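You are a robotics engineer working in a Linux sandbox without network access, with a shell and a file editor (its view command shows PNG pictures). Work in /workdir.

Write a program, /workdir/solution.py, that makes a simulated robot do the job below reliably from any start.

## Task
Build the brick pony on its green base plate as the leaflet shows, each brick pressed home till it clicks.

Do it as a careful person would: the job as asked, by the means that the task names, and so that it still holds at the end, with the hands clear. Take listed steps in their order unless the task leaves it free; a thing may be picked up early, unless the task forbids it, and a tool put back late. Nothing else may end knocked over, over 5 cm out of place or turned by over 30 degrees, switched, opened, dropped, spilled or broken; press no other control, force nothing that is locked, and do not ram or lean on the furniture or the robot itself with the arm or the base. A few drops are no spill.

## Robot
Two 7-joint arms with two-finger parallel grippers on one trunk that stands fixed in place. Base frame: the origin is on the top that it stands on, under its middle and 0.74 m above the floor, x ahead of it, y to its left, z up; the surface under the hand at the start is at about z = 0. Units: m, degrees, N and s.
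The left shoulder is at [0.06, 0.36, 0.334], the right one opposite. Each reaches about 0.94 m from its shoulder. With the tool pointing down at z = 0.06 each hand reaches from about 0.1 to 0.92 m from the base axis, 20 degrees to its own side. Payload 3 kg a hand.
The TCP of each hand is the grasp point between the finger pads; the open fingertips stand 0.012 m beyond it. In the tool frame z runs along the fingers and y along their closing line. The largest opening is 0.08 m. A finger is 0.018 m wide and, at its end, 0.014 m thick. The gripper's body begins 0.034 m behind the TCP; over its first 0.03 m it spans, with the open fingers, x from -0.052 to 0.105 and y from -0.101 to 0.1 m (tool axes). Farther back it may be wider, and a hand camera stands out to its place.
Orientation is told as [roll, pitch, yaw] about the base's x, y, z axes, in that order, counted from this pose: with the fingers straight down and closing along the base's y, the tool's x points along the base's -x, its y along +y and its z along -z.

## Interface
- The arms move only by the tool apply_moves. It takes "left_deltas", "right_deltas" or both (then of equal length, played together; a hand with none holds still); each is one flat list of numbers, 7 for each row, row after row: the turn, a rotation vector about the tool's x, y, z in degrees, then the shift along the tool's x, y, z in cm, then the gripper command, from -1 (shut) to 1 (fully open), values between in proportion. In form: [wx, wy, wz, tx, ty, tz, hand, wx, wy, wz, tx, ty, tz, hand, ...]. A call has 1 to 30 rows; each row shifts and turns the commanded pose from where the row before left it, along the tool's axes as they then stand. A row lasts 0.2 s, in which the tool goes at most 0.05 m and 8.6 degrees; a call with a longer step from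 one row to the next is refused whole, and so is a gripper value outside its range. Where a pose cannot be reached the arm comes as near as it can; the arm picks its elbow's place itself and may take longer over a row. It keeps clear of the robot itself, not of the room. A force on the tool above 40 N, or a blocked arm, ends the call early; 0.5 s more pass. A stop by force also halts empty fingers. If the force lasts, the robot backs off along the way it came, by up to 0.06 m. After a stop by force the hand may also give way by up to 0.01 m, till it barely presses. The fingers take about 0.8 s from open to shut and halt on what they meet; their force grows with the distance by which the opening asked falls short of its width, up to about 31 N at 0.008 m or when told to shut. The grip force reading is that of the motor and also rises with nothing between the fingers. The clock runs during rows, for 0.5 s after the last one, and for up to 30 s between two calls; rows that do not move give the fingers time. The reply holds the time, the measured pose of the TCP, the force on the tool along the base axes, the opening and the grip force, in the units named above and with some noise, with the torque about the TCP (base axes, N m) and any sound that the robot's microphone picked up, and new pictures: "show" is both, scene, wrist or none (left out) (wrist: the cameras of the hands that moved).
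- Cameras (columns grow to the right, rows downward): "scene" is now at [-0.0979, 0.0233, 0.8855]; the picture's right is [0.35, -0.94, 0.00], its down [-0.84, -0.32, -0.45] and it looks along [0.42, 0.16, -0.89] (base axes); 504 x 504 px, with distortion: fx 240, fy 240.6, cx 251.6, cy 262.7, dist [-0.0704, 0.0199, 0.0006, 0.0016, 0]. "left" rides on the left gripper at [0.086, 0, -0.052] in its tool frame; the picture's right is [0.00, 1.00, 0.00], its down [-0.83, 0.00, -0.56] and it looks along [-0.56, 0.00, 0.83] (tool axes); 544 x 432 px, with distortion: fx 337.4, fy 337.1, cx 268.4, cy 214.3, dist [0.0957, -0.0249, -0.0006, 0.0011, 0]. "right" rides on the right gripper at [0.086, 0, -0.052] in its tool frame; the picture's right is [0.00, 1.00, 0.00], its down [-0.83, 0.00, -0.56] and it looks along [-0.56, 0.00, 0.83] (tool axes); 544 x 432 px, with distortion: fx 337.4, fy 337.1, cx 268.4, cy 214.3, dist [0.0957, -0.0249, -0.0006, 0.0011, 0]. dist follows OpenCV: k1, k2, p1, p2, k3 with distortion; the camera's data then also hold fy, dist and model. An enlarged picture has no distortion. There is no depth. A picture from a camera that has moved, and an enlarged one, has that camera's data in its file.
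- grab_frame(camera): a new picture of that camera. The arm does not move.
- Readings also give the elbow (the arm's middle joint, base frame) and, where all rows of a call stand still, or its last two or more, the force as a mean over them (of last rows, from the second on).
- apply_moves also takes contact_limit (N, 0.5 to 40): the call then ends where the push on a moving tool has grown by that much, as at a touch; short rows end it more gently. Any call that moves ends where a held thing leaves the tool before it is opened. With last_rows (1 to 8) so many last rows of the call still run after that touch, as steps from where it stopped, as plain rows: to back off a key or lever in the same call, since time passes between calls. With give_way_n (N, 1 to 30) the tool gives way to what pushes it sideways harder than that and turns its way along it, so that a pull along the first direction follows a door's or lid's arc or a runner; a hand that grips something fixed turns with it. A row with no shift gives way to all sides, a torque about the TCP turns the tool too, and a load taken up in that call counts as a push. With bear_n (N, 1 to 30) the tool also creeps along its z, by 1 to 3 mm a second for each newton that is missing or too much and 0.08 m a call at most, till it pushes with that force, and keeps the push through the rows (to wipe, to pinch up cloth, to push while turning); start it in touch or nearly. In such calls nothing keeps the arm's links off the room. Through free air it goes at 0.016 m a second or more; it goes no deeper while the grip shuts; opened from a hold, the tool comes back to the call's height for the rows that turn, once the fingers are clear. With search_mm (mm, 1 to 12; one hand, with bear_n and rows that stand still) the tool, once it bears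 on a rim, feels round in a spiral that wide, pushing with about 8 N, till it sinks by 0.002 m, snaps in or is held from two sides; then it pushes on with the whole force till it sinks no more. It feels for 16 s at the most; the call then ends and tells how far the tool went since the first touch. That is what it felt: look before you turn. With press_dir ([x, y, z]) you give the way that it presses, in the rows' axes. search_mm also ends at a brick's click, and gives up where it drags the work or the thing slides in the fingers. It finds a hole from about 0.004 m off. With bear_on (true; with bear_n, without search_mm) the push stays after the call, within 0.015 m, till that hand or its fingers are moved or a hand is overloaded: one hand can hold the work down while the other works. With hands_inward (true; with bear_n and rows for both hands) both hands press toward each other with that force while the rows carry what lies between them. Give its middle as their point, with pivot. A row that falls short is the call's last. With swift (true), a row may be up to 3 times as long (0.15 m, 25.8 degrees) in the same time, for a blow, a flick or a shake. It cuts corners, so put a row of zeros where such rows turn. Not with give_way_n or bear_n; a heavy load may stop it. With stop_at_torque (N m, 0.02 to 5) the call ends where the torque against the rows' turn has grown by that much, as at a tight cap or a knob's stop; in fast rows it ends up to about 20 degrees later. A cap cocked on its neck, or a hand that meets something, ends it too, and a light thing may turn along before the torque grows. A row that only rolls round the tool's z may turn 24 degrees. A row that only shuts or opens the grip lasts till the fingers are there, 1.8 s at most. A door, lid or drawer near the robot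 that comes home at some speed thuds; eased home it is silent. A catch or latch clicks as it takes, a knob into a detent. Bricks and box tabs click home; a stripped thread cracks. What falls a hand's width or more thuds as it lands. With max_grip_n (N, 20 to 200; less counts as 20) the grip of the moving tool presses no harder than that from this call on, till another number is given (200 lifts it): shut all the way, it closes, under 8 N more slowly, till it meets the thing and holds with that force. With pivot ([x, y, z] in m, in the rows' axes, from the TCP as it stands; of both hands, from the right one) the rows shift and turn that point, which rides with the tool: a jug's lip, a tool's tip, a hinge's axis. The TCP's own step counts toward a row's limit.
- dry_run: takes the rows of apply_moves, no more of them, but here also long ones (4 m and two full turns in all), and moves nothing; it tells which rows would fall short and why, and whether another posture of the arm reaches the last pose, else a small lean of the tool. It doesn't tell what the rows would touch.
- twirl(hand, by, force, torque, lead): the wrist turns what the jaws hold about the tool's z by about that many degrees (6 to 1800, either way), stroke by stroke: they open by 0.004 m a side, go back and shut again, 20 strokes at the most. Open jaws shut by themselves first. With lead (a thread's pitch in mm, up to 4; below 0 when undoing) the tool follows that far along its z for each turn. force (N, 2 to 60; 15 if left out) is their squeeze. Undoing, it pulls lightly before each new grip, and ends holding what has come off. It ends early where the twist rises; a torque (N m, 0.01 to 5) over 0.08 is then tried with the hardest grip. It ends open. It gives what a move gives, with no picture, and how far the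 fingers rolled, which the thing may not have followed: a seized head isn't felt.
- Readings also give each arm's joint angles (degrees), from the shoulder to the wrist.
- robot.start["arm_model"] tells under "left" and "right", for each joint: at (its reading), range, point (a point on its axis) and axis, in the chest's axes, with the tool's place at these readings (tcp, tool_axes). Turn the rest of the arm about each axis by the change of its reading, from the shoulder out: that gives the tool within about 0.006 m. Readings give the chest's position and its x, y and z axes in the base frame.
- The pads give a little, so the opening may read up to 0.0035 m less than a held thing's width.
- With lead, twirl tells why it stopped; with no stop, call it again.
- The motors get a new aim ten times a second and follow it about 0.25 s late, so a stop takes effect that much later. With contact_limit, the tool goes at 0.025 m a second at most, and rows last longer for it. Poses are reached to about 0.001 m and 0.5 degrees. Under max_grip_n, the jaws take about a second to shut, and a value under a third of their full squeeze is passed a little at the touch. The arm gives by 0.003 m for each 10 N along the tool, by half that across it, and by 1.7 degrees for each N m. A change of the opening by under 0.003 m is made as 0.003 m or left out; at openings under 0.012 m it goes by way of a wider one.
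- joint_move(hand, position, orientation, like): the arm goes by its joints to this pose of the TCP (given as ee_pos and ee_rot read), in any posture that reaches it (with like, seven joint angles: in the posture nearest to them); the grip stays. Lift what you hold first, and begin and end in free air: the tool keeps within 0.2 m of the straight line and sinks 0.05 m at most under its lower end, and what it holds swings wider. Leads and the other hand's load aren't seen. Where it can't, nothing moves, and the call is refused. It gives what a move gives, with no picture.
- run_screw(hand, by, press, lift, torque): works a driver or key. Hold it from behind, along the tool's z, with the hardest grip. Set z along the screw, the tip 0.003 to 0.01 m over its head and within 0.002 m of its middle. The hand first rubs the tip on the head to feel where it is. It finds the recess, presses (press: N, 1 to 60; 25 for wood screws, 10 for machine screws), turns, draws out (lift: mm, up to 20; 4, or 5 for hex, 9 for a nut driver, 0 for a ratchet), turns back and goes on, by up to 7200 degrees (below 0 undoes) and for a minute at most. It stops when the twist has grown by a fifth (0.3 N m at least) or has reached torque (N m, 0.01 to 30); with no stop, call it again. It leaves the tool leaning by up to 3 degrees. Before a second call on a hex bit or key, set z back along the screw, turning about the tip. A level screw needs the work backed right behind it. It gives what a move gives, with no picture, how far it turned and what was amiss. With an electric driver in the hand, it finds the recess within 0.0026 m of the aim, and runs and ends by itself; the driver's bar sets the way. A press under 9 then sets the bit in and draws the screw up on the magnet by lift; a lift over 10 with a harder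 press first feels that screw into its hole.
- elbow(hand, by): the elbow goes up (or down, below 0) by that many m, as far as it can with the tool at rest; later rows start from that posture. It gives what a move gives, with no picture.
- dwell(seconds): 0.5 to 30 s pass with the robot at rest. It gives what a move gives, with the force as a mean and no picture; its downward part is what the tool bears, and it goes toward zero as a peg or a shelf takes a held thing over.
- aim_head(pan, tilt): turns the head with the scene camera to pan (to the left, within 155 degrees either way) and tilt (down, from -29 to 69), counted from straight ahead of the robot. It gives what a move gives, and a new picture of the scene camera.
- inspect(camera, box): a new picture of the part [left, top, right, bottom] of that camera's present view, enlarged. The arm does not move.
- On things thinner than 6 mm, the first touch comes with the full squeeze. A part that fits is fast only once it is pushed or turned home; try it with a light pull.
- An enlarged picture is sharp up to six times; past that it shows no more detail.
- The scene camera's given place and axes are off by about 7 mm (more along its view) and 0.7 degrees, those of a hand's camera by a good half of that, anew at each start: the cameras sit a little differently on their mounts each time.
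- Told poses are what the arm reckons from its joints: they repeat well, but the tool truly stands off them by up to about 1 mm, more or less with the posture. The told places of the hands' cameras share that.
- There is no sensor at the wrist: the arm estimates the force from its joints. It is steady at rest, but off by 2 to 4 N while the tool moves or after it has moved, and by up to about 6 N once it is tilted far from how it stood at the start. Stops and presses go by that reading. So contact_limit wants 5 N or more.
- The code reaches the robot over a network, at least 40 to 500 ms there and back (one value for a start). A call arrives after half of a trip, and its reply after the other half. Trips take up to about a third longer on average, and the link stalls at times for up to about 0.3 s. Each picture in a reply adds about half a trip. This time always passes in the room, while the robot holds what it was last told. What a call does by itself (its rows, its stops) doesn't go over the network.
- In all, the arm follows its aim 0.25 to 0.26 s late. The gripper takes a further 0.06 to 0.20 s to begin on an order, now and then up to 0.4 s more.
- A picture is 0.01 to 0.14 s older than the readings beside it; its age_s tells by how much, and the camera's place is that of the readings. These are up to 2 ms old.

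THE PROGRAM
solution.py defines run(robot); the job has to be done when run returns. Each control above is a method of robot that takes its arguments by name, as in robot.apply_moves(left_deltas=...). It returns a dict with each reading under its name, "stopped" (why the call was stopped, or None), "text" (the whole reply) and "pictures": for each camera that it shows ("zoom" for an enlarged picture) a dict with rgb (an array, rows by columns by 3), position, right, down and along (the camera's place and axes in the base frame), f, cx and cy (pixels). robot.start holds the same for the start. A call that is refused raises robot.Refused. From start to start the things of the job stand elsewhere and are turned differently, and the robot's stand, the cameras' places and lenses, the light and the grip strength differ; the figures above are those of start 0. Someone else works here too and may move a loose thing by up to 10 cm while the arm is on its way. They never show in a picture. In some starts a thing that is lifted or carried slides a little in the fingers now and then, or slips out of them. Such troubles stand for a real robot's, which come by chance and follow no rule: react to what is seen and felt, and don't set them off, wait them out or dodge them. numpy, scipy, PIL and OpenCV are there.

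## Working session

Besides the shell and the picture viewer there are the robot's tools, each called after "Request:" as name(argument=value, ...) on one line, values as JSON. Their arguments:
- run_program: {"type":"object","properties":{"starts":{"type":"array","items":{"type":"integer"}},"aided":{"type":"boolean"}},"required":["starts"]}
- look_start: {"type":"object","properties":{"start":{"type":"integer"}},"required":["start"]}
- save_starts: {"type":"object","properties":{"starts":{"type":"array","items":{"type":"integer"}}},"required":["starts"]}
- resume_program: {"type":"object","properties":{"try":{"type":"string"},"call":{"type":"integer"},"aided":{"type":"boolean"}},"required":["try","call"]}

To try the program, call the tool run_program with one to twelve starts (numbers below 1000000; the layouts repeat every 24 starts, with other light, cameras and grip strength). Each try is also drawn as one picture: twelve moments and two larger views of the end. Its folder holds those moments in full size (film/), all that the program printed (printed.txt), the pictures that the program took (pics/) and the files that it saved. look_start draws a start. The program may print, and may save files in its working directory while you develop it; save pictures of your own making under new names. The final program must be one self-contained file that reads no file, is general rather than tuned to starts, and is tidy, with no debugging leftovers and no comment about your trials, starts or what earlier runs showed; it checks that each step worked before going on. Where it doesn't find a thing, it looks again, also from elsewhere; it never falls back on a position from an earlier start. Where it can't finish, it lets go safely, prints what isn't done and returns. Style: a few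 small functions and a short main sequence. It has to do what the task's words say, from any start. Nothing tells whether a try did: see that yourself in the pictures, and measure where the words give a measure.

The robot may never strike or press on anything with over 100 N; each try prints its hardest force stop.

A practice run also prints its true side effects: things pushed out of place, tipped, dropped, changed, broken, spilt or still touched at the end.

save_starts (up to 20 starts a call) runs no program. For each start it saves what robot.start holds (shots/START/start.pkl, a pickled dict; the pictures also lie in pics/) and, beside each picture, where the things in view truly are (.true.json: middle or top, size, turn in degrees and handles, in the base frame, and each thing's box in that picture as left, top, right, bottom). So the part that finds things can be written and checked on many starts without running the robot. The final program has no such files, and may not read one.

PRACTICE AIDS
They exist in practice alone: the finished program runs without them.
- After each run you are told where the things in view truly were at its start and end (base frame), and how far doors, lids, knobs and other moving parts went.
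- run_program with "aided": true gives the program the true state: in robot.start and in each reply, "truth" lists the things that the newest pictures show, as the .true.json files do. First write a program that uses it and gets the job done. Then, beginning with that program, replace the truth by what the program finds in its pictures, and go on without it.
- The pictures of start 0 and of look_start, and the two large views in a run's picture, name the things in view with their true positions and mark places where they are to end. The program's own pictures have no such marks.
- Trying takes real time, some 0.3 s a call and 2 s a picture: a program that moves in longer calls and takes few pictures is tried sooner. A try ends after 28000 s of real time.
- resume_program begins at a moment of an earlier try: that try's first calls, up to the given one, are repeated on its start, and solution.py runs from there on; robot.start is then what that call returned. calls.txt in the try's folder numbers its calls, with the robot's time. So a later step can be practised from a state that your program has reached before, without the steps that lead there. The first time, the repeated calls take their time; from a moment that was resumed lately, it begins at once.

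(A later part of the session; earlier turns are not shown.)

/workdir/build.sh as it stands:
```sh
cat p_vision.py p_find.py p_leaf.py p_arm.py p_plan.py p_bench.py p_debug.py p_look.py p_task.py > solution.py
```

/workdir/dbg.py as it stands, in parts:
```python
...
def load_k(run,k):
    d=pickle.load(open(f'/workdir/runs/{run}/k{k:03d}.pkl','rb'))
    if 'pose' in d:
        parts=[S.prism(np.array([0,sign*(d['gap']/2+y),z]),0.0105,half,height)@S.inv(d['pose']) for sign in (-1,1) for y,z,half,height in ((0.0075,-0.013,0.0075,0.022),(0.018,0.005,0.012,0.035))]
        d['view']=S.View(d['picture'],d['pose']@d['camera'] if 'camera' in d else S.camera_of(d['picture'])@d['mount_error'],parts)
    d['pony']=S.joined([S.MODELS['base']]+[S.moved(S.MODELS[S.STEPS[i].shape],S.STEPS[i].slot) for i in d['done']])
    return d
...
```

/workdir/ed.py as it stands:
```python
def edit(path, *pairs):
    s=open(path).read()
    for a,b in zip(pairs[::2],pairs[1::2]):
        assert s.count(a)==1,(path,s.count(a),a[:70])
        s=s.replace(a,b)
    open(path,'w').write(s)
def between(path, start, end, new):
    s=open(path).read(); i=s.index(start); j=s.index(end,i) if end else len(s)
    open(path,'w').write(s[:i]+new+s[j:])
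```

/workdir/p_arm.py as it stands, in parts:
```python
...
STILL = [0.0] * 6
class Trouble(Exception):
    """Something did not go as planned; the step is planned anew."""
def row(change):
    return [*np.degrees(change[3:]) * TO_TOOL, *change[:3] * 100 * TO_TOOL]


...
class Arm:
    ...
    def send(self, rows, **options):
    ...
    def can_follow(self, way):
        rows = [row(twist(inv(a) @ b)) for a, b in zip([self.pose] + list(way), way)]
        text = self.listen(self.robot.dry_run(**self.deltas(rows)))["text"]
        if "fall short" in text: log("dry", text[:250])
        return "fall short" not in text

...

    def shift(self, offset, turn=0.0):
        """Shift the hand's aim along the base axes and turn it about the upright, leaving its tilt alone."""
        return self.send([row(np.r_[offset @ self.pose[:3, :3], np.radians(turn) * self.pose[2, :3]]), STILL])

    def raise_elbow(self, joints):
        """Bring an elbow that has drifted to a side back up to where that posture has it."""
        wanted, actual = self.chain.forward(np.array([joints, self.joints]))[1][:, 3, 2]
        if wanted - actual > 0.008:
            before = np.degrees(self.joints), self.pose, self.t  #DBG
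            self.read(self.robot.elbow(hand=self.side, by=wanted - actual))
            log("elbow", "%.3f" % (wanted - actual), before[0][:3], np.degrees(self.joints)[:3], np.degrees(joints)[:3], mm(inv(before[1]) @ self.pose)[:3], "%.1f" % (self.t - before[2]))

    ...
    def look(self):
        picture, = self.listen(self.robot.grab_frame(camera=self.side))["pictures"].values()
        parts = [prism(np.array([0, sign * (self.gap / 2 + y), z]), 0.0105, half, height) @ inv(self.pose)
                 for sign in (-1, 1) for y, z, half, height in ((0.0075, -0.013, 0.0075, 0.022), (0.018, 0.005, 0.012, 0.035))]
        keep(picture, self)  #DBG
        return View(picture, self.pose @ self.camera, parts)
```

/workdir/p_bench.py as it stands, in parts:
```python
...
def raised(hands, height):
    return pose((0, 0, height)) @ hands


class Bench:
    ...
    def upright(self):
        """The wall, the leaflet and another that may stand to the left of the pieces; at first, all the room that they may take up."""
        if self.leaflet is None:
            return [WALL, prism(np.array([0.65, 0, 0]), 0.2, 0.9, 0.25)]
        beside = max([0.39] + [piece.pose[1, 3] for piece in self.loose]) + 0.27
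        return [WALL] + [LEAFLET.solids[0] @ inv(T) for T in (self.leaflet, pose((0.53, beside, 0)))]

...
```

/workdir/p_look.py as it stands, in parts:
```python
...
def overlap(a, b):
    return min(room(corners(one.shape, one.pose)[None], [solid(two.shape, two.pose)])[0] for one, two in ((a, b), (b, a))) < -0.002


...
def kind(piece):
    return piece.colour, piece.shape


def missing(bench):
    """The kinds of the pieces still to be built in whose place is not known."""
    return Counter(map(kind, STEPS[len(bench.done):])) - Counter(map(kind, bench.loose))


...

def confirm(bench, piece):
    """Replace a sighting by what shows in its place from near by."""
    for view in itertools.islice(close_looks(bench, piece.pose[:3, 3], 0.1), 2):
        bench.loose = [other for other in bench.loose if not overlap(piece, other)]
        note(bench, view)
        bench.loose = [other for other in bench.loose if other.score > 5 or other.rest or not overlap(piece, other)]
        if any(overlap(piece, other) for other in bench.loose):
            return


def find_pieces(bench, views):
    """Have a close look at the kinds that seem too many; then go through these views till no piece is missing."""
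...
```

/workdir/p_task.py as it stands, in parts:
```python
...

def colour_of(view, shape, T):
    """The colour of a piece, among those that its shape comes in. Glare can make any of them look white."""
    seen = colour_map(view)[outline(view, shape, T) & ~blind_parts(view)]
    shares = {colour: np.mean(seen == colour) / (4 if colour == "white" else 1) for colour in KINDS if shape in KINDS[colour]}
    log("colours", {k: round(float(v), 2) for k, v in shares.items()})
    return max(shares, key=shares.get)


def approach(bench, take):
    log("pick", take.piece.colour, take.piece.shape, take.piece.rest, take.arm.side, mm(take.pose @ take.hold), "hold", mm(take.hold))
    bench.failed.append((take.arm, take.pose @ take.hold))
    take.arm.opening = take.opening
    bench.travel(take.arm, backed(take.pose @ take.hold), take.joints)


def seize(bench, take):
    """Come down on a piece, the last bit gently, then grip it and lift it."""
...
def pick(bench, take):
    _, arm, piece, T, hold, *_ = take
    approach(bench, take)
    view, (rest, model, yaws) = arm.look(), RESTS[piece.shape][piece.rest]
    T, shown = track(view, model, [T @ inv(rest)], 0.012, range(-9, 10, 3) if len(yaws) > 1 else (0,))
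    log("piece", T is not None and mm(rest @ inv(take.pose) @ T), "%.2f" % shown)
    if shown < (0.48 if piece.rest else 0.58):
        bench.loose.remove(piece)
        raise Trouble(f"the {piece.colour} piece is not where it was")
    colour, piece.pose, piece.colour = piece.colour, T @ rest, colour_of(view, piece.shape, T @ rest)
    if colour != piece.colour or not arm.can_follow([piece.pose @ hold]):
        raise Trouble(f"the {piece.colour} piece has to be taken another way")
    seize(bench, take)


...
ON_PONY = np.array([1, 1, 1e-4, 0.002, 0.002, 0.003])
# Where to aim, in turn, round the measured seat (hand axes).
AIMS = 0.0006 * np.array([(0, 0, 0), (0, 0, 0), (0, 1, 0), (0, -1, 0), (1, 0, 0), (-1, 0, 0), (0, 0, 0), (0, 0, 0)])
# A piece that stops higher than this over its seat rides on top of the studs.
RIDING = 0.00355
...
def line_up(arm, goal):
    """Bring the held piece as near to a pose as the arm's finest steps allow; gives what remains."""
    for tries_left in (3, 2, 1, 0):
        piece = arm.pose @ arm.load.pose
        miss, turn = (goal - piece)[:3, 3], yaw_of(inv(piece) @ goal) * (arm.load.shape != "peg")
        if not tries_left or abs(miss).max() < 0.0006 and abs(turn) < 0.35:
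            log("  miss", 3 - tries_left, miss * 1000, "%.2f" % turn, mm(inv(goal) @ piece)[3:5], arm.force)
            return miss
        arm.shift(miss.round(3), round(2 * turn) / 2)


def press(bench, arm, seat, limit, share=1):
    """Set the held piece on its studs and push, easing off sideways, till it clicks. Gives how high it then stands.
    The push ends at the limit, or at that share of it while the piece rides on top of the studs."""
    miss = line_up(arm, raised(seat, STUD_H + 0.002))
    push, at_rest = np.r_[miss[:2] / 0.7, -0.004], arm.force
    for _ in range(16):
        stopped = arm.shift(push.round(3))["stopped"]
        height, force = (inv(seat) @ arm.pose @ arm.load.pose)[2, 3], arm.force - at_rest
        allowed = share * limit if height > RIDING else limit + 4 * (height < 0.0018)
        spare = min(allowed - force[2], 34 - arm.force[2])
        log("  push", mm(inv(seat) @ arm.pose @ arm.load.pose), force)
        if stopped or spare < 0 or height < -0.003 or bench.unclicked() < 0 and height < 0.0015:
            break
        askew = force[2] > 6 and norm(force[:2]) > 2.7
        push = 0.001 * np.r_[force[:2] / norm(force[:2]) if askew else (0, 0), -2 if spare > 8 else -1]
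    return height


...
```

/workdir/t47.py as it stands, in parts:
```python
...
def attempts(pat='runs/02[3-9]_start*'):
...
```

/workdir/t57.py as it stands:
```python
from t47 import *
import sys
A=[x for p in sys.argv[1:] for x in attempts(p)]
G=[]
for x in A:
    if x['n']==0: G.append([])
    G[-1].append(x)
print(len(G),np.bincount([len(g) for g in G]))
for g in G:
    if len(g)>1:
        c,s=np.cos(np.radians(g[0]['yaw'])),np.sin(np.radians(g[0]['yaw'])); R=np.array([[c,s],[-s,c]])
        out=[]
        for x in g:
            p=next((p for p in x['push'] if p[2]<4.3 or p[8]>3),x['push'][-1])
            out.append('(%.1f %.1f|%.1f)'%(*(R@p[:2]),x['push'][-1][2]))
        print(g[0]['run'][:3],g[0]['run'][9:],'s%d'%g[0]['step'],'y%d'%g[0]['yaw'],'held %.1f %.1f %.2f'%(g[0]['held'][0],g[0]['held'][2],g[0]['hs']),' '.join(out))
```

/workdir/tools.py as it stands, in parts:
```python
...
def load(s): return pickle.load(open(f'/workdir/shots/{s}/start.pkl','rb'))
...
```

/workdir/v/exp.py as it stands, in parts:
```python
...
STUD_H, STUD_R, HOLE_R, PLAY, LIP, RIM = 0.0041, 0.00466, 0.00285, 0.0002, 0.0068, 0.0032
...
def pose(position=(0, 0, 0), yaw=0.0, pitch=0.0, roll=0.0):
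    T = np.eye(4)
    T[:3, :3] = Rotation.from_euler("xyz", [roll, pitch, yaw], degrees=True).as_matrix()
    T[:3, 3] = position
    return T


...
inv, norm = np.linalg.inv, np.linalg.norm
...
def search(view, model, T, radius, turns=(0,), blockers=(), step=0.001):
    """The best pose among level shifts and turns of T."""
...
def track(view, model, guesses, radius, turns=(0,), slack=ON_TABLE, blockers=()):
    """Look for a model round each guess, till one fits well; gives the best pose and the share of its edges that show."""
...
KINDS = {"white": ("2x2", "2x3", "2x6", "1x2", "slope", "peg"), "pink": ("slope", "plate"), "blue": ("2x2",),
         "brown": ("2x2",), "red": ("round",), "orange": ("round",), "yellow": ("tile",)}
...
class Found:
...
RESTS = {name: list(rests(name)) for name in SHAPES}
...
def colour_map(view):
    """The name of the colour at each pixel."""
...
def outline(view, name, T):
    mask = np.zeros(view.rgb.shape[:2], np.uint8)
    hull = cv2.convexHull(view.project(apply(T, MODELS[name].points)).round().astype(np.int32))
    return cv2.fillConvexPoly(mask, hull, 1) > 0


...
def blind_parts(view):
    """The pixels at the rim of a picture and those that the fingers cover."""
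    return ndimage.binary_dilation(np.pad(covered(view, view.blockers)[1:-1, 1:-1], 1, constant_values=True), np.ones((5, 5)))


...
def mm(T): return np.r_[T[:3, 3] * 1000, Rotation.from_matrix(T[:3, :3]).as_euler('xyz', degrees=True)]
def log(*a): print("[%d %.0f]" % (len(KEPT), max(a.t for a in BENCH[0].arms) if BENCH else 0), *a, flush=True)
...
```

```bash
cd /workdir && cat > t58.py <<'EOF'
from t47 import *
import sys,pickle
from scipy.optimize import minimize
from scipy.stats import norm as N
A=[x for p in sys.argv[1:] for x in attempts(p) if x['n']==0]
X=[]
for x in A:
    d=pickle.load(open('runs/%s/k%03d.pkl'%(x['run'],x['k']),'rb')); H=d['pose']; R=H[:2,:2].T
    rad=H[:2,3]-[0.06,0.36 if d['side']=='left' else -0.36]; rad/=np.linalg.norm(rad)
    st=np.round(x['miss'][:2]/0.7)
    ok=x['push'][-1][2]<2.4 and not any(p[2]>3.65 and p[8]>7 for p in x['push'])
    X.append(np.r_[R@-x['miss'][:2],R@st,R@rad,x['held'][0],x['held'][2],x['step']>17,ok])
X=np.array(X); print(len(X),X[:,-1].mean())
def nll(p):
    f,r,bx,by,w,sx,sy,hx=p
    e=X[:,0:2]+f*X[:,2:4]+r*X[:,4:6]-[bx,by]; e[:,0]-=hx*X[:,6]
    P=(N.cdf((w-e)/[sx,sy])-N.cdf((-w-e)/[sx,sy])).prod(1).clip(0.003,0.997)
    return -np.where(X[:,-1]>0,np.log(P),np.log(1-P)).sum()+(w-0.8)**2/0.02
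r=minimize(nll,[0.5,0,0,0,0.8,0.4,0.3,0]); print('f r bx by w sx sy hx'); print(r.x,r.fun); print(np.sqrt(np.diag(r.hess_inv)))
EOF
python t58.py 'runs/02[356]_start*' 'runs/033_start*'
```

```text
487 0.8850102669404517
f r bx by w sx sy hx
[0.87 0.2  0.25 0.05 0.89 0.36 0.3  0.22] 154.25734565045025
[0.06 0.06 0.06 0.06 0.08 0.06 0.09 0.1 ]
```

```bash
cd /workdir && cat >> t58.py <<'EOF'
def nll(p):
    f,r,bx,by,w,sx,sy,hx,dw,hz=p
    e=X[:,0:2]+f*X[:,2:4]+r*X[:,4:6]-[bx,by]; e[:,0]-=hx*X[:,6]+hz*X[:,7]; W=w+dw*abs(X[:,2:4])
    P=(N.cdf((W-e)/[sx,sy])-N.cdf((-W-e)/[sx,sy])).prod(1).clip(0.003,0.997)
    return -np.where(X[:,-1]>0,np.log(P),np.log(1-P)).sum()+(w-0.8)**2/0.02
r=minimize(nll,[0.5,0,0,0,0.8,0.4,0.3,0,0,0]); print('f r bx by w sx sy hx dw hz'); print(r.x,r.fun); print(np.sqrt(np.diag(r.hess_inv)))
n=np.linalg.norm(X[:,2:4],axis=1).round(1)
for v in np.unique(n): print(v,(n==v).sum(),X[n==v,-1].mean())
print(X[:,6:8].mean(0))
EOF
python t58.py 'runs/02[356]_start*' 'runs/033_start*'
```

```text
487 0.8850102669404517
f r bx by w sx sy hx
[0.87 0.2  0.25 0.05 0.89 0.36 0.3  0.22] 154.25734565045025
[0.06 0.06 0.06 0.06 0.08 0.06 0.09 0.1 ]
f r bx by w sx sy hx dw hz
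[ 0.62  0.18  0.25  0.04  0.9   0.33  0.3   0.25 -0.24  0.01] 152.35152835874155
[0.07 0.05 0.06 0.05 0.08 0.05 0.05 0.08 0.07 0.07]
0.0 234 0.9273504273504274
1.0 217 0.8571428571428571
1.4 36 0.7777777777777778
[0.17 0.12]
```

```bash
cd /workdir && awk '/=== step 3/,/=== step 4/' runs/033_start62/printed.txt | cut -c1-150 | grep -v "colours\|\] grip\|\] piece\|elbow\|fly"; awk '/=== step 3/,/=== step 4/' runs/026_start39/printed.txt | cut -c1-150 | grep -v "colours\|\] grip\|\] piece\|elbow\|fly" | head -40
```

```text
[44 412] === step 3 brown 2x2
[45 412] pick brown 2x2 0 left [319.98 296.26  18.    -0.    28.    24.46] hold [ 0.  0. 18.  0. 28.  0.]
[46 454] === step 3 brown 2x2
[47 454] pick brown 2x2 0 left [440.    20.    18.     0.     0.   -41.81] hold [  0.   0.  18.   0.   0. 180.]
[49 469] held [-0.97 -0.18  1.45  0.16  0.07 -0.15] 0.76
[49 469] plate [-1.35 -1.24  1.91 -0.32  0.53  0.16] 0.84 near [ 0.05  0.02 -0.  ] 0.85
[50 472] plate [ 0.06  0.04  1.72 -0.34  0.56  0.03] 0.85 near [ 0.08  0.03 -0.01] 0.85
[50 474]   miss 2 [-0.15 -0.33  0.44] -0.22 [-0.1  -0.03] [-1.3 -0.4  0.5]
[50 475]   push [-0.06 -0.27  3.46 -0.1   0.07  0.12] [-0.1  0.5  2.3]
[50 476]   push [-0.49 -0.52  3.25 -0.1   0.07  0.12] [-0.6  1.6  6.1]
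[50 477]   push [-0.52 -0.55  3.05 -0.2   0.17  0.12] [0.2 1.4 8.8]
[50 478]   push [-0.61 -0.63  1.15 -0.2   0.17  0.12] [-1.3  2.1  9.1]
[50 479]   push [-0.75 -0.41  0.45 -0.2   0.07  0.12] [-2.   4.1 13.8]
[50 480]   push [-0.75 -0.38  0.35 -0.1   0.07  0.12] [-0.6  0.5 12.7]
[50 481]   push [-0.76 -0.45  0.35  0.    0.07  0.12] [-2.3  3.1 17.4]
[50 482]   push [-0.76 -0.45  0.35  0.    0.07  0.12] [ 0.2  0.3 18. ]
[50 483]   push [-0.76 -0.45  0.35  0.    0.07  0.12] [-0.5  1.4 20. ]
[50 484]   push [-0.76 -0.45  0.35  0.    0.07  0.12] [-1.   2.5 22.3]
[50 486] short [ 2.71  0.8   6.7  -0.1   0.07 -0.12] [-2.2 -0.1  1.3] [ 46.  45.  12. 102. -15.  34. -16.]
[51 487] plate [-0.52  0.16  7.38  0.44  0.29  0.05] 0.72 near [ 0.17 -0.01 -0.03] 0.79
[51 490]   miss 2 [ 0.25 -0.53 -0.36] -0.22 [-0.1  -0.03] [-0.3  0.6 -1.8]
[51 491]   push [-0.58  0.1   2.26 -0.1  -0.03  0.22] [-0.7  0.4  1.3]
[51 492]   push [-0.76  0.13  0.36 -0.1  -0.03  0.22] [-0.5  0.   1.5]
[51 494]   push [-1.07  0.06  0.35 -0.1  -0.03  0.12] [-1.1  0.5  5.5]
[51 494]   push [-1.11 -0.04  0.35 -0.1   0.07  0.12] [-2.3  0.9  9.4]
[51 496]   push [-1.22 -0.12  0.35 -0.1   0.07  0.12] [-2.9  2.3 13.5]
[51 496] told ['heard: click']
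[51 496]   push [-1.19 -0.09  0.25  0.   -0.03  0.12] [-1.3  1.1 17.1]
[51 498] seen 0 [-1.1  0.5 10. ]
[51 500] short [1.93 0.6  4.58 0.   0.   0.1 ] [-1.9  0.3 -0.1] [ 45.  41.  14. 103. -15.  37. -16.]
[51 502] === step 4 white 2x2
[27 407] === step 3 brown 2x2
[28 407] pick brown 2x2 0 right [517.33 117.6   18.     0.    -0.    80.88] hold [ 0.  0. 18.  0.  0.  0.]
[30 430] held [ 0.51 -0.2   0.23 -0.05  0.15  0.02] 0.78
[30 430] plate [ 0.42  0.05  0.55 -0.24  0.18  0.04] 0.86 near [-0.03  0.01 -0.01] 0.85
[31 433] plate [ 0.09  0.25  0.31 -0.32  0.15 -0.07] 0.80 near [-0.1   0.   -0.04] 0.75
[31 435]   miss 1 [ 0.05 -0.34 -0.6 ] 0.12 [-0.25 -0.19] [-1.3 -0.1  1.8]
[31 436]   push [ 0.35  0.19  5.9  -0.25 -0.19 -0.12] [-2.9 -2.3 10.2]
[31 438]   push [ 0.46  0.39  4.2  -0.25 -0.29 -0.12] [-0.9 -3.2 11. ]
[31 439] told ['heard: click']
[31 439]   push [ 0.56  0.48  3.2  -0.15 -0.19 -0.12] [-0.9 -4.7 15.1]
[31 440]   push [ 1.24  0.82  3.11  0.05 -0.29 -0.12] [-0.9 -3.  17.3]
[31 441]   push [ 1.27  0.82  3.01  0.05 -0.39 -0.12] [-1.9 -4.6 18.6]
[31 443]   push [ 1.53  0.84  2.71  0.05 -0.49 -0.12] [-0.5 -2.4 17.8]
[31 444]   push [ 1.95  1.01  2.21  0.05 -0.59 -0.12] [-4.4 -7.6 28.7]
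[32 446] plate [-0.84 -0.32  5.65 -0.63  1.06 -0.15] 0.81 near [-0.09  0.02 -0.02] 0.79
[32 449]   miss 1 [ 0.45 -0.25  0.26] -0.00 [-0.65  0.45] [ 0.4 -0.6 -1.2]
[32 450] told ['heard: pop']
[32 450]   push [ 0.99  0.13  2.83 -0.55  0.35 -0.  ] [-1.7 -0.4  2.2]
[32 452]   push [ 1.12  0.19  2.83 -0.55  0.35 -0.  ] [-3.1 -1.8  6.6]
[32 453]   push [ 1.19  0.28  2.73 -0.55  0.25 -0.  ] [-1.8 -3.2 10.5]
[32 454]   push [ 1.26  0.37  2.74 -0.55  0.15 -0.  ] [-3.3 -4.5 15.7]
[32 455] told ['heard: click']
[32 455]   push [ 1.75  0.73  2.53 -0.25 -0.05 -0.  ] [-4.7 -3.5 18.7]
[32 456]   push [ 1.91  0.88  2.33 -0.25 -0.05 -0.  ] [-5.8 -4.2 23.3]
[32 458]   push [ 2.07  0.9   2.23 -0.25  0.15 -0.  ] [-6.  -3.6 24.4]
[32 459]   push [ 2.26  0.91  2.03 -0.25  0.25 -0.  ] [-7.5 -4.3 28.4]
[32 460] seen 0 [-1.1  1.4  7.1]
[32 463] short [ 1.21  0.36  3.41 -0.   -0.    0.1 ] [-1.3 -0.5  0.6] [ 34.  21.   9. 138. -10.  21.  30.]
[32 464] === step 4 white 2x2
```

```bash
cd /workdir && export OMP_NUM_THREADS=1 && mkdir -p old33 && cp p_*.py old33/ && python - <<'EOF'
from ed import *
between('p_arm.py', '    def shift(', '    def raise_elbow', '''    def shift(self, offset, turn=0.0):
        """Shift the hand's aim along the base axes, sinking a millimetre a row, and turn it about the upright."""
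        change, count = np.r_[offset @ self.pose[:3, :3], np.radians(turn) * self.pose[2, :3]], max(1, round(-1000 * offset[2]))
        return self.send([row(change / count)] * count + [STILL])

''')
edit('p_task.py',
'''# Where to aim, in turn, round the measured seat (hand axes).
AIMS = 0.0006 * np.array([(0, 0, 0), (0, 0, 0), (0, 1, 0), (0, -1, 0), (1, 0, 0), (-1, 0, 0), (0, 0, 0), (0, 0, 0)])
''', '''# Where to aim, in turn, from the measured seat (hand axes). Blur makes a held piece look a little too near to the camera.
AIMS = 0.0003 * np.array([(1, 0, 0), (1, 0, 0), (3, 0, 0), (-1, 0, 0), (1, 2, 0), (1, -2, 0), (4, 0, 0), (-2, 0, 0)])
''',
'''finest steps allow; gives what remains."""''', '''finest steps allow."""''',
'            return miss\n', '            return\n',
'''    miss = line_up(arm, raised(seat, STUD_H + 0.002))
    push, at_rest = np.r_[miss[:2] / 0.7, -0.004], arm.force
''', '''    line_up(arm, raised(seat, STUD_H + 0.002))
    push, at_rest = np.array([0, 0, -0.004]), arm.force
''',
'''def colour_of(view, shape, T):
    """The colour of a piece, among those that its shape comes in. Glare can make any of them look white."""
    seen = colour_map(view)[outline(view, shape, T) & ~blind_parts(view)]
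    shares = {colour: np.mean(seen == colour) / (4 if colour == "white" else 1) for colour in KINDS if shape in KINDS[colour]}
    log("colours", {k: round(float(v), 2) for k, v in shares.items()})
    return max(shares, key=shares.get)
''', '''def colour_of(view, piece):
    """The colour of a piece, among those that its shape comes in. Glare can make any of them look white."""
    seen = colour_map(view)[outline(view, piece.shape, piece.pose) & ~blind_parts(view)]
    shares = {colour: np.mean(seen == colour) / (4 if colour == "white" else 1) for colour in KINDS if piece.shape in KINDS[colour]}
    log("colours", {k: round(float(v), 2) for k, v in shares.items()})
    return max(shares, key=lambda colour: shares[colour] + 0.03 * (colour == piece.colour))
''',
'''    _, arm, piece, T, hold, *_ = take
    approach(bench, take)
    view, (rest, model, yaws) = arm.look(), RESTS[piece.shape][piece.rest]
    T, shown = track(view, model, [T @ inv(rest)], 0.012, range(-9, 10, 3) if len(yaws) > 1 else (0,))
    log("piece", T is not None and mm(rest @ inv(take.pose) @ T), "%.2f" % shown)
    if shown < (0.48 if piece.rest else 0.58):
        bench.loose.remove(piece)
        raise Trouble(f"the {piece.colour} piece is not where it was")
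    colour, piece.pose, piece.colour = piece.colour, T @ rest, colour_of(view, piece.shape, T @ rest)
    if colour != piece.colour or not arm.can_follow([piece.pose @ hold]):
''', '''    approach(bench, take)
    piece, view = take.piece, take.arm.look()
    if not sight_piece(view, piece, take.pose):
        bench.loose.remove(piece)
        raise Trouble(f"the {piece.colour} piece is not where it was")
    colour, piece.colour = piece.colour, colour_of(view, piece)
    if colour != piece.colour or not take.arm.can_follow([piece.pose @ take.hold]):
''')
edit('p_look.py', '''def confirm(bench, piece):
    """Replace a sighting by what shows in its place from near by."""
''', '''def sight_piece(view, piece, T):
    """Whether a loose piece's edges show near that pose. If so, the piece takes its pose from them."""
    rest, model, yaws = RESTS[piece.shape][piece.rest]
    seen, shown = track(view, model, [T @ inv(rest)], 0.012, range(-9, 10, 3) if len(yaws) > 1 else (0,))
    log("piece", seen is not None and mm(rest @ inv(T) @ seen), "%.2f" % shown)
    if shown > (0.48 if piece.rest else 0.58):
        piece.pose = seen @ rest
        return True


def confirm(bench, piece):
    """Replace a sighting by what shows in its place from near by. Where glare hides its colour, its edges will do."""
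''', '''        if any(overlap(piece, other) for other in bench.loose):
            return
''', '''        if any(overlap(piece, other) for other in bench.loose):
            return
        if kind(piece) in missing(bench) and not piece.rest and sight_piece(view, piece, piece.pose):
            return bench.loose.append(piece)
''')
EOF
sh build.sh && cat > t59.py <<'EOF'
from dbg import *
import re
from collections import Counter
np.set_printoptions(precision=2,suppress=True,linewidth=200)
for r in sorted(glob.glob('runs/02[3-6]_start*')+glob.glob('runs/03[3-9]_start*')):
    L=[l for l in open(r+'/printed.txt') if re.search(r'found|confirmed|surplus',l)]
    for a,b in zip(L,L[1:]+['']):
        if 'surplus' in a: print(r,a[:120].strip())
        if 'confirmed []' in b and 'found' in a:
            w=a.split(); p=np.array(re.findall(r'\[([^\]]*)\]',a)[1].split(),float)
            k=int(b[1:].split()[0]); d=load_k(r[5:],k); v=d['view']
            piece=S.Found(w[3],w[4],S.pose(p[:3]/1000,p[5],p[4],p[3]),int(w[-1]),int(w[5]))
            print(r,k,w[3:6],p[:2],w[-1],end=' '); S.sight_piece(v,piece,piece.pose)
            if k==19:
                m=S.outline(v,piece.shape,piece.pose); print(Counter(S.colour_map(v)[m].tolist()), v.rgb[m].mean(0), v.rgb[150:170,250:300].mean((0,1)))
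            if k>120 and '47' in r: break
EOF
python t59.py
```

```text
runs/023_start31 [12 97] surplus ('white', 'peg') [336.1  537.81  -0.    -0.     0.     0.34] 2
runs/023_start31 [13 112] surplus ('white', 'peg') [  97.62 -117.14    0.      0.      0.     -0.63] 6
runs/023_start31 [14 123] surplus ('white', 'peg') [210.37 199.07   0.    -0.    -0.    -0.72] 14
runs/023_start31 [17 162] surplus ('white', 'peg') [334.81 536.58   0.    -0.     0.     0.19] 3
runs/023_start31 [18 169] surplus ('white', 'peg') [  97.36 -118.06    0.      0.     -0.     -0.55] 17
runs/023_start31 [19 178] surplus ('white', 'peg') [211.06 199.63   0.    -0.     0.    -2.26] 24
runs/023_start31 [27 280] surplus ('white', 'peg') [334.96 536.5   -0.     0.     0.     0.5 ] 3
runs/023_start31 [28 298] surplus ('white', 'peg') [  97.5  -118.03    0.      0.     -0.     -1.33] 14
runs/023_start31 [29 310] surplus ('white', 'peg') [211.05 199.54   0.     0.     0.    -2.77] 24
runs/025_start38 121 ['white', 'peg', '0'] [333.71 637.54] 4 [0 0] piece [ 5.18 -2.13 -0.   -0.    0.    0.2 ] 0.54
runs/025_start38 156 ['white', 'peg', '0'] [333.83 636.  ] 4 [0 0] piece [ 4.86 -0.81 -0.   -0.    0.    0.23] 0.52
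runs/025_start38 217 ['white', 'peg', '0'] [333.38 636.33] 4 [0 0] piece [ 5.85 -2.38  0.    0.    0.   -0.07] 0.53
runs/025_start38 255 ['white', 'peg', '0'] [335.06 638.01] 4 [0 0] piece [ 4.02 -2.7  -0.   -0.   -0.    0.68] 0.52
runs/025_start38 290 ['white', 'peg', '0'] [333.94 636.4 ] 4 [0 0] piece [ 4.63 -2.37 -0.    0.   -0.    0.2 ] 0.51
runs/025_start38 351 ['white', 'peg', '0'] [334.15 638.68] 6 [0 0] piece [ 4.43 -4.61 -0.    0.   -0.    0.27] 0.59
runs/025_start44 [12 96] surplus ('white', 'peg') [338.74 637.29  -0.     0.     0.    -0.08] 6
runs/026_start42 [81 851] surplus ('pink', 'plate') [ 323.47 -156.02   -0.     -0.      0.      4.36] 62
runs/026_start48 31 ['orange', 'round', '1'] [380.59  58.84] 22 [0 0] piece [-2.35 -0.32  0.    0.    0.   14.93] 0.45
runs/033_start47 19 ['orange', 'round', '0'] [ 76.01 184.88] 30 [0 0] piece [-0.14 -0.27  0.   -0.   -0.   -0.95] 0.78
Counter({'wood': 2687, 'orange': 334, 'brown': 319, 'white': 30}) [159.65 129.57 116.68] [154.28 156.36 141.62]
runs/033_start47 38 ['orange', 'round', '0'] [ 75.92 184.37] 23 [0 0] piece [ 0.2   0.09 -0.    0.    0.   -2.3 ] 0.76
runs/033_start47 46 ['orange', 'round', '0'] [ 76.43 185.33] 34 [0 0] piece [-0.56 -0.04  0.   -0.   -0.   -0.18] 0.79
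runs/033_start47 86 ['orange', 'round', '0'] [ 75.93 185.14] 30 [0 0] piece [-0.41 -0.45  0.   -0.   -0.   -0.26] 0.79
runs/033_start47 105 ['orange', 'round', '0'] [ 75.88 184.63] 30 [0 0] piece [-0.12  0.09 -0.   -0.   -0.    0.14] 0.78
runs/033_start47 113 ['orange', 'round', '0'] [ 76.34 185.27] 38 [0 0] piece [-0.77 -0.13  0.   -0.   -0.   -0.01] 0.78
runs/033_start47 149 ['orange', 'round', '0'] [ 76.09 184.93] 27 [0 0] piece [-0.25  0.12  0.   -0.   -0.    0.49] 0.78
```

```bash
cd /workdir && export OMP_NUM_THREADS=1 && python - <<'EOF'
from ed import *
edit('p_look.py', 'def sight_piece(view, piece, T):\n    """Whether a loose piece\'s edges show near that pose. If so, the piece takes its pose from them."""',
 'def sight_piece(view, piece, T, least):\n    """Whether that share of a loose piece\'s edges shows near the pose T. If so, the piece takes its pose from them."""',
 'if shown > (0.48 if piece.rest else 0.58):', 'if shown > least:',
 'if kind(piece) in missing(bench) and not piece.rest and sight_piece(view, piece, piece.pose):', 'if kind(piece) in missing(bench) and sight_piece(view, piece, piece.pose, 0.68):')
edit('p_task.py', 'sight_piece(view, piece, take.pose)', 'sight_piece(view, piece, take.pose, 0.48 if piece.rest else 0.58)')
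EOF
sh build.sh && python -c "import solution"
```

```text
(no output)
```

Request:
run_program(starts=[47,49,50,51,52,53,54,55])

```text
start 47: the program ran to its end; ended at 1409 s after 755 calls; force stops 0; side effects: none; picture: runs/034_start47/film.png
truly, at the start (base frame, m): green base plate middle [0.35, -0.075, 0.005], turned -108.0 degrees; orange round brick middle [0.075, 0.185, 0.012], turned 116.0 degrees; brown two-by-two brick middle [0.422, 0.206, 0.012], turned -39.0 degrees; brown two-by-two brick middle [0.298, 0.358, 0.012], turned 109.0 degrees; white two-by-two brick middle [0.1, -0.114, 0.012], turned -147.0 degrees; white two-by-two brick middle [0.369, -0.358, 0.012], turned -139.0 degrees; white two-by-six brick middle [0.478, -0.26, 0.012], turned -176.0 degrees; white two-by-three brick middle [0.276, 0.234, 0.012], turned -58.0 degrees; blue two-by-two brick middle [0.365, -0.283, 0.012], turned -179.0 degrees; white two-by-two brick middle [0.102, 0.009, 0.012], turned 3.0 degrees; pink two-by-two sloped brick middle [0.478, 0.024, 0.012], turned 66.0 degrees; yellow two-by-two building tile middle [0.231, -0.235, 0.003], turned 160.0 degrees; white two-by-two brick middle [0.371, 0.143, 0.012], turned -56.0 degrees; white two-by-three brick middle [0.296, 0.07, 0.012], turned -122.0 degrees; pink two-by-two sloped brick middle [0.452, 0.377, 0.012], turned -152.0 degrees; white one-by-two brick middle [0.223, 0.16, 0.012], turned -47.0 degrees
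truly, at the end (base frame, m): green base plate middle [0.352, -0.072, 0.005], turned -108.0 degrees; orange round brick middle [0.402, -0.022, 0.018], turned 72.0 degrees; red round brick middle [0.301, -0.123, 0.018], turned 162.0 degrees; brown two-by-two brick middle [0.342, -0.103, 0.018], turned -18.0 degrees; brown two-by-two brick middle [0.362, -0.042, 0.018], turned -18.0 degrees; white two-by-two brick middle [0.362, -0.042, 0.037], turned -108.0 degrees; white two-by-two brick middle [0.362, -0.042, 0.095], turned 72.0 degrees; white two-by-six brick middle [0.352, -0.072, 0.057], turned -108.0 degrees; white two-by-three brick middle [0.364, -0.034, 0.114], turned -108.0 degrees; blue two-by-two brick middle [0.352, -0.072, 0.076], turned 162.0 degrees; white two-by-two brick middle [0.362, -0.042, 0.076], turned 72.0 degrees; pink two-by-two sloped brick middle [0.357, -0.057, 0.134], turned -108.0 degrees; yellow two-by-two building tile middle [0.352, -0.072, 0.086], turned 162.0 degrees; white two-by-two brick middle [0.342, -0.103, 0.037], turned -108.0 degrees; white two-by-three brick middle [0.339, -0.11, 0.076], turned -108.0 degrees; pink two-by-two sloped brick middle [0.332, -0.133, 0.095], turned -108.0 degrees
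60.59  27.64 -20.23 -81.08]
[126 1352] === step 19 white peg
[127 1352] pick white peg 0 right [220.    40.    18.     0.     0.   178.21] hold [ 0.  0. 18.  0.  0. 90.]
[127 1363] elbow 0.011 [20.9 19.9 40.5] [31.1 17.2 31.8] [68.21 13.96  0.  ] [ 0.  -0.1  0.1] 1.1
[128 1363] piece [-0.83  0.23  0.    0.    0.   -0.97] 0.66
[128 1363] colours {'white': 0.14}
[128 1368] grip 0.0148 [ 0.23  0.19 -0.5  -0.1  -0.1   0.17] [-0.55 -0.72  0.99]
[129 1373] swung? [ 0.62  0.18 -0.39  0.03  0.94 -0.02] 0.65 0.62
[129 1373] held [ 0.21  0.18 -0.08 -0.01  0.1   0.  ] 0.62
[129 1373] plate [ 2.91  0.13  0.8   0.39  0.03 -0.05] 0.72 near [ 0.23  0.03 -0.19] 0.72
[130 1377] plate [-0.22  0.03  0.79  0.39 -0.03 -0.09] 0.72 near [ 0.36  0.18 -0.18] 0.72
[130 1379]   miss 1 [ 0.17 -0.04 -0.03] 0.00 [ 0.13 -0.05] [-0.6  0.   2.4]
[130 1381]   push [ 0.13  0.03  2.53  0.13 -0.05 -0.15] [-0.3 -1.6  1.1]
[130 1382]   push [ 0.23  0.06  2.43  0.13 -0.05 -0.15] [-0.7 -1.9  2.7]
[130 1383]   push [ 0.14  0.03  1.23  0.13 -0.05 -0.15] [-0.2 -1.9  2.4]
[130 1384] told ['heard: click']
[130 1384]   push [-0.14  0.23 -0.57  0.13 -0.05 -0.15] [ 1.4 -1.4  3.6]
[130 1385] seen 0 [-0.7 -1.1  5.6]
[131 1394] plate seen [353.49 -72.5    1.19  -0.41   0.1   71.66] 0.7017124491064959 0.4119097725355316
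done 20 0 ................................................................................................................................................................................................................................................................................................................................................................................................................................................................................................................................................................................................................................................................................................................................................................................................................................................................................................................................................................................................................................................................................................................................................................................................................................................

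start 49: the program ran to its end; ended at 1714 s after 852 calls; force stops 2, the hardest at 45 N; side effects: none; picture: runs/034_start49/film.png
truly, at the start (base frame, m): green base plate middle [0.304, 0.082, 0.005], turned 78.0 degrees; red round brick middle [0.427, -0.011, 0.012], turned -46.0 degrees; brown two-by-two brick middle [0.115, 0.131, 0.012], turned 125.0 degrees; brown two-by-two brick middle [0.367, 0.257, 0.012], turned 109.0 degrees; white two-by-two brick middle [0.226, -0.065, 0.012], turned -22.0 degrees; white two-by-two brick middle [0.392, -0.07, 0.012], turned -147.0 degrees; white two-by-six brick middle [0.188, -0.213, 0.012], turned 134.0 degrees; white two-by-three brick middle [0.177, 0.222, 0.012], turned -5.0 degrees; blue two-by-two brick middle [0.316, -0.091, 0.012], turned 92.0 degrees; white two-by-two brick middle [0.488, 0.474, 0.012], turned -16.0 degrees; pink two-by-two sloped brick middle [0.173, 0.292, 0.012], turned -25.0 degrees; yellow two-by-two building tile middle [0.422, -0.29, 0.003], turned 141.0 degrees; white two-by-two brick middle [0.284, 0.375, 0.012], turned -35.0 degrees; white two-by-three brick middle [0.497, 0.381, 0.012], turned -157.0 degrees; pink two-by-two sloped brick middle [0.404, 0.34, 0.012], turned 64.0 degrees; white one-by-two brick middle [0.236, 0.268, 0.012], turned 167.0 degrees
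truly, at the end (base frame, m): green base plate middle [0.298, 0.067, 0.005], turned 74.0 degrees; red round brick middle [0.25, 0.014, 0.018], turned -16.0 degrees; brown two-by-two brick middle [0.306, 0.098, 0.018], turned 74.0 degrees; brown two-by-two brick middle [0.289, 0.036, 0.018], turned 74.0 degrees; white two-by-two brick middle [0.289, 0.036, 0.037], turned -16.0 degrees; white two-by-two brick middle [0.307, 0.099, 0.077], turned -106.0 degrees; white two-by-six brick middle [0.298, 0.067, 0.057], turned -106.0 degrees; white two-by-three brick middle [0.31, 0.109, 0.115], turned 74.0 degrees; blue two-by-two brick middle [0.298, 0.067, 0.076], turned 74.0 degrees; white two-by-two brick middle [0.307, 0.098, 0.037], turned -106.0 degrees; pink two-by-two sloped brick middle [0.303, 0.088, 0.136], turned -106.0 degrees; yellow two-by-two building tile middle [0.298, 0.067, 0.087], turned -106.0 degrees; white two-by-two brick middle [0.307, 0.1, 0.096], turned -16.0 degrees; white two-by-three brick middle [0.287, 0.028, 0.076], turned -106.0 degrees; pink two-by-two sloped brick middle [0.281, 0.005, 0.095], turned -106.0 degrees; white one-by-two brick middle [0.31, 0.111, 0.134], turned 164.0 degrees
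.14 -0.1   0.36 -0.16] [-1.4 -1.7  6.1]
[143 1666]   push [-0.13 -0.05  4.04 -0.    0.36 -0.16] [-0.8 -1.1  8.3]
[143 1667]   push [ 0.54 -0.03  3.76 -0.11  0.16 -0.16] [1.1 0.7 9.5]
[143 1670] told ['heard: pop']
[143 1670] short [ 1.54 -0.01  2.99 -0.49  0.04  0.16] [ 1.4 -2.1 -0.1] [ 26.  22.  36. 126. -20.  39.   2.]
[144 1671] plate [-5.09  0.34 -0.36 -0.22  0.27 -0.53] 0.56 near [-0.69 -0.36  0.03] 0.20
[144 1675]   miss 1 [ 0.45  0.22 -0.11] -0.07 [-0.13 -0.1 ] [ 1.6  1.  -0.5]
[144 1677]   push [-0.11  0.15  4.1  -0.03  0.    0.07] [-1.6 -2.2  4.6]
[144 1678]   push [-0.01  0.18  4.1  -0.03  0.    0.07] [-1.9 -3.   7. ]
[144 1679]   push [-0.13  0.31  4.21 -0.13 -0.1   0.07] [ 1.1 -1.3  8.8]
[144 1680]   push [-0.13  0.34  4.11 -0.03 -0.1   0.07] [ 0.7 -2.1 11.1]
[144 1682] short [ 1.92 -0.56  3.02  0.03  0.1   0.03] [ 1.1  0.6 -0.4] [ 26.  21.  36. 127. -20.  38.   2.]
[145 1683] plate [-5.62 -0.1   0.19  0.04  0.35 -0.43] 0.51
[145 1683] TROUBLE the pony is not where it was
Not done: the last 4 pieces, because the pony is not where it was
[145 1683] set down [397.96 -22.04  17.46  -0.     0.13  45.01] piece [401.75 -18.23   0.01  -0.05   0.    45.62]
[145 1714] elbow 0.011 [-49.7 -40.5 -21.1] [-59.2 -38.7 -13.2] [-75.18 -37.34   0.  ] [-0.09  0.44  0.2 ] 1.2
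done 16 2 ................................................................................................................................................................................................................................................................................................................................................................................................................................................................................................................................................................................................................................................................................................................................................................................................................................................................................................................................................................................................................................................................................................................................................................................................................................................

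start 50: the program ran to its end; ended at 1378 s after 658 calls; force stops 0; side effects: none; picture: runs/034_start50/film.png
truly, at the start (base frame, m): green base plate middle [0.398, -0.106, 0.005], turned 16.0 degrees; orange round brick middle [0.474, 0.049, 0.012], turned -33.0 degrees; red round brick middle [0.254, -0.101, 0.012], turned 36.0 degrees; brown two-by-two brick middle [0.393, 0.115, 0.012], turned -36.0 degrees; brown two-by-two brick middle [0.367, 0.176, 0.012], turned -141.0 degrees; white two-by-two brick middle [0.196, -0.255, 0.012], turned 126.0 degrees; white two-by-two brick middle [0.432, -0.228, 0.012], turned -46.0 degrees; white two-by-six brick middle [0.24, -0.173, 0.012], turned -169.0 degrees; white two-by-three brick middle [0.334, 0.315, 0.012], turned 14.0 degrees; blue two-by-two brick middle [0.177, 0.004, 0.012], turned -61.0 degrees; white two-by-two brick middle [0.467, 0.229, 0.012], turned 40.0 degrees; pink two-by-two sloped brick middle [0.203, 0.186, 0.012], turned -48.0 degrees; yellow two-by-two building tile middle [0.415, -0.342, 0.003], turned -144.0 degrees; white two-by-two brick middle [0.06, 0.138, 0.012], turned 53.0 degrees; white two-by-three brick middle [0.295, 0.1, 0.012], turned -23.0 degrees; pink two-by-two sloped brick middle [0.299, 0.221, 0.012], turned 113.0 degrees
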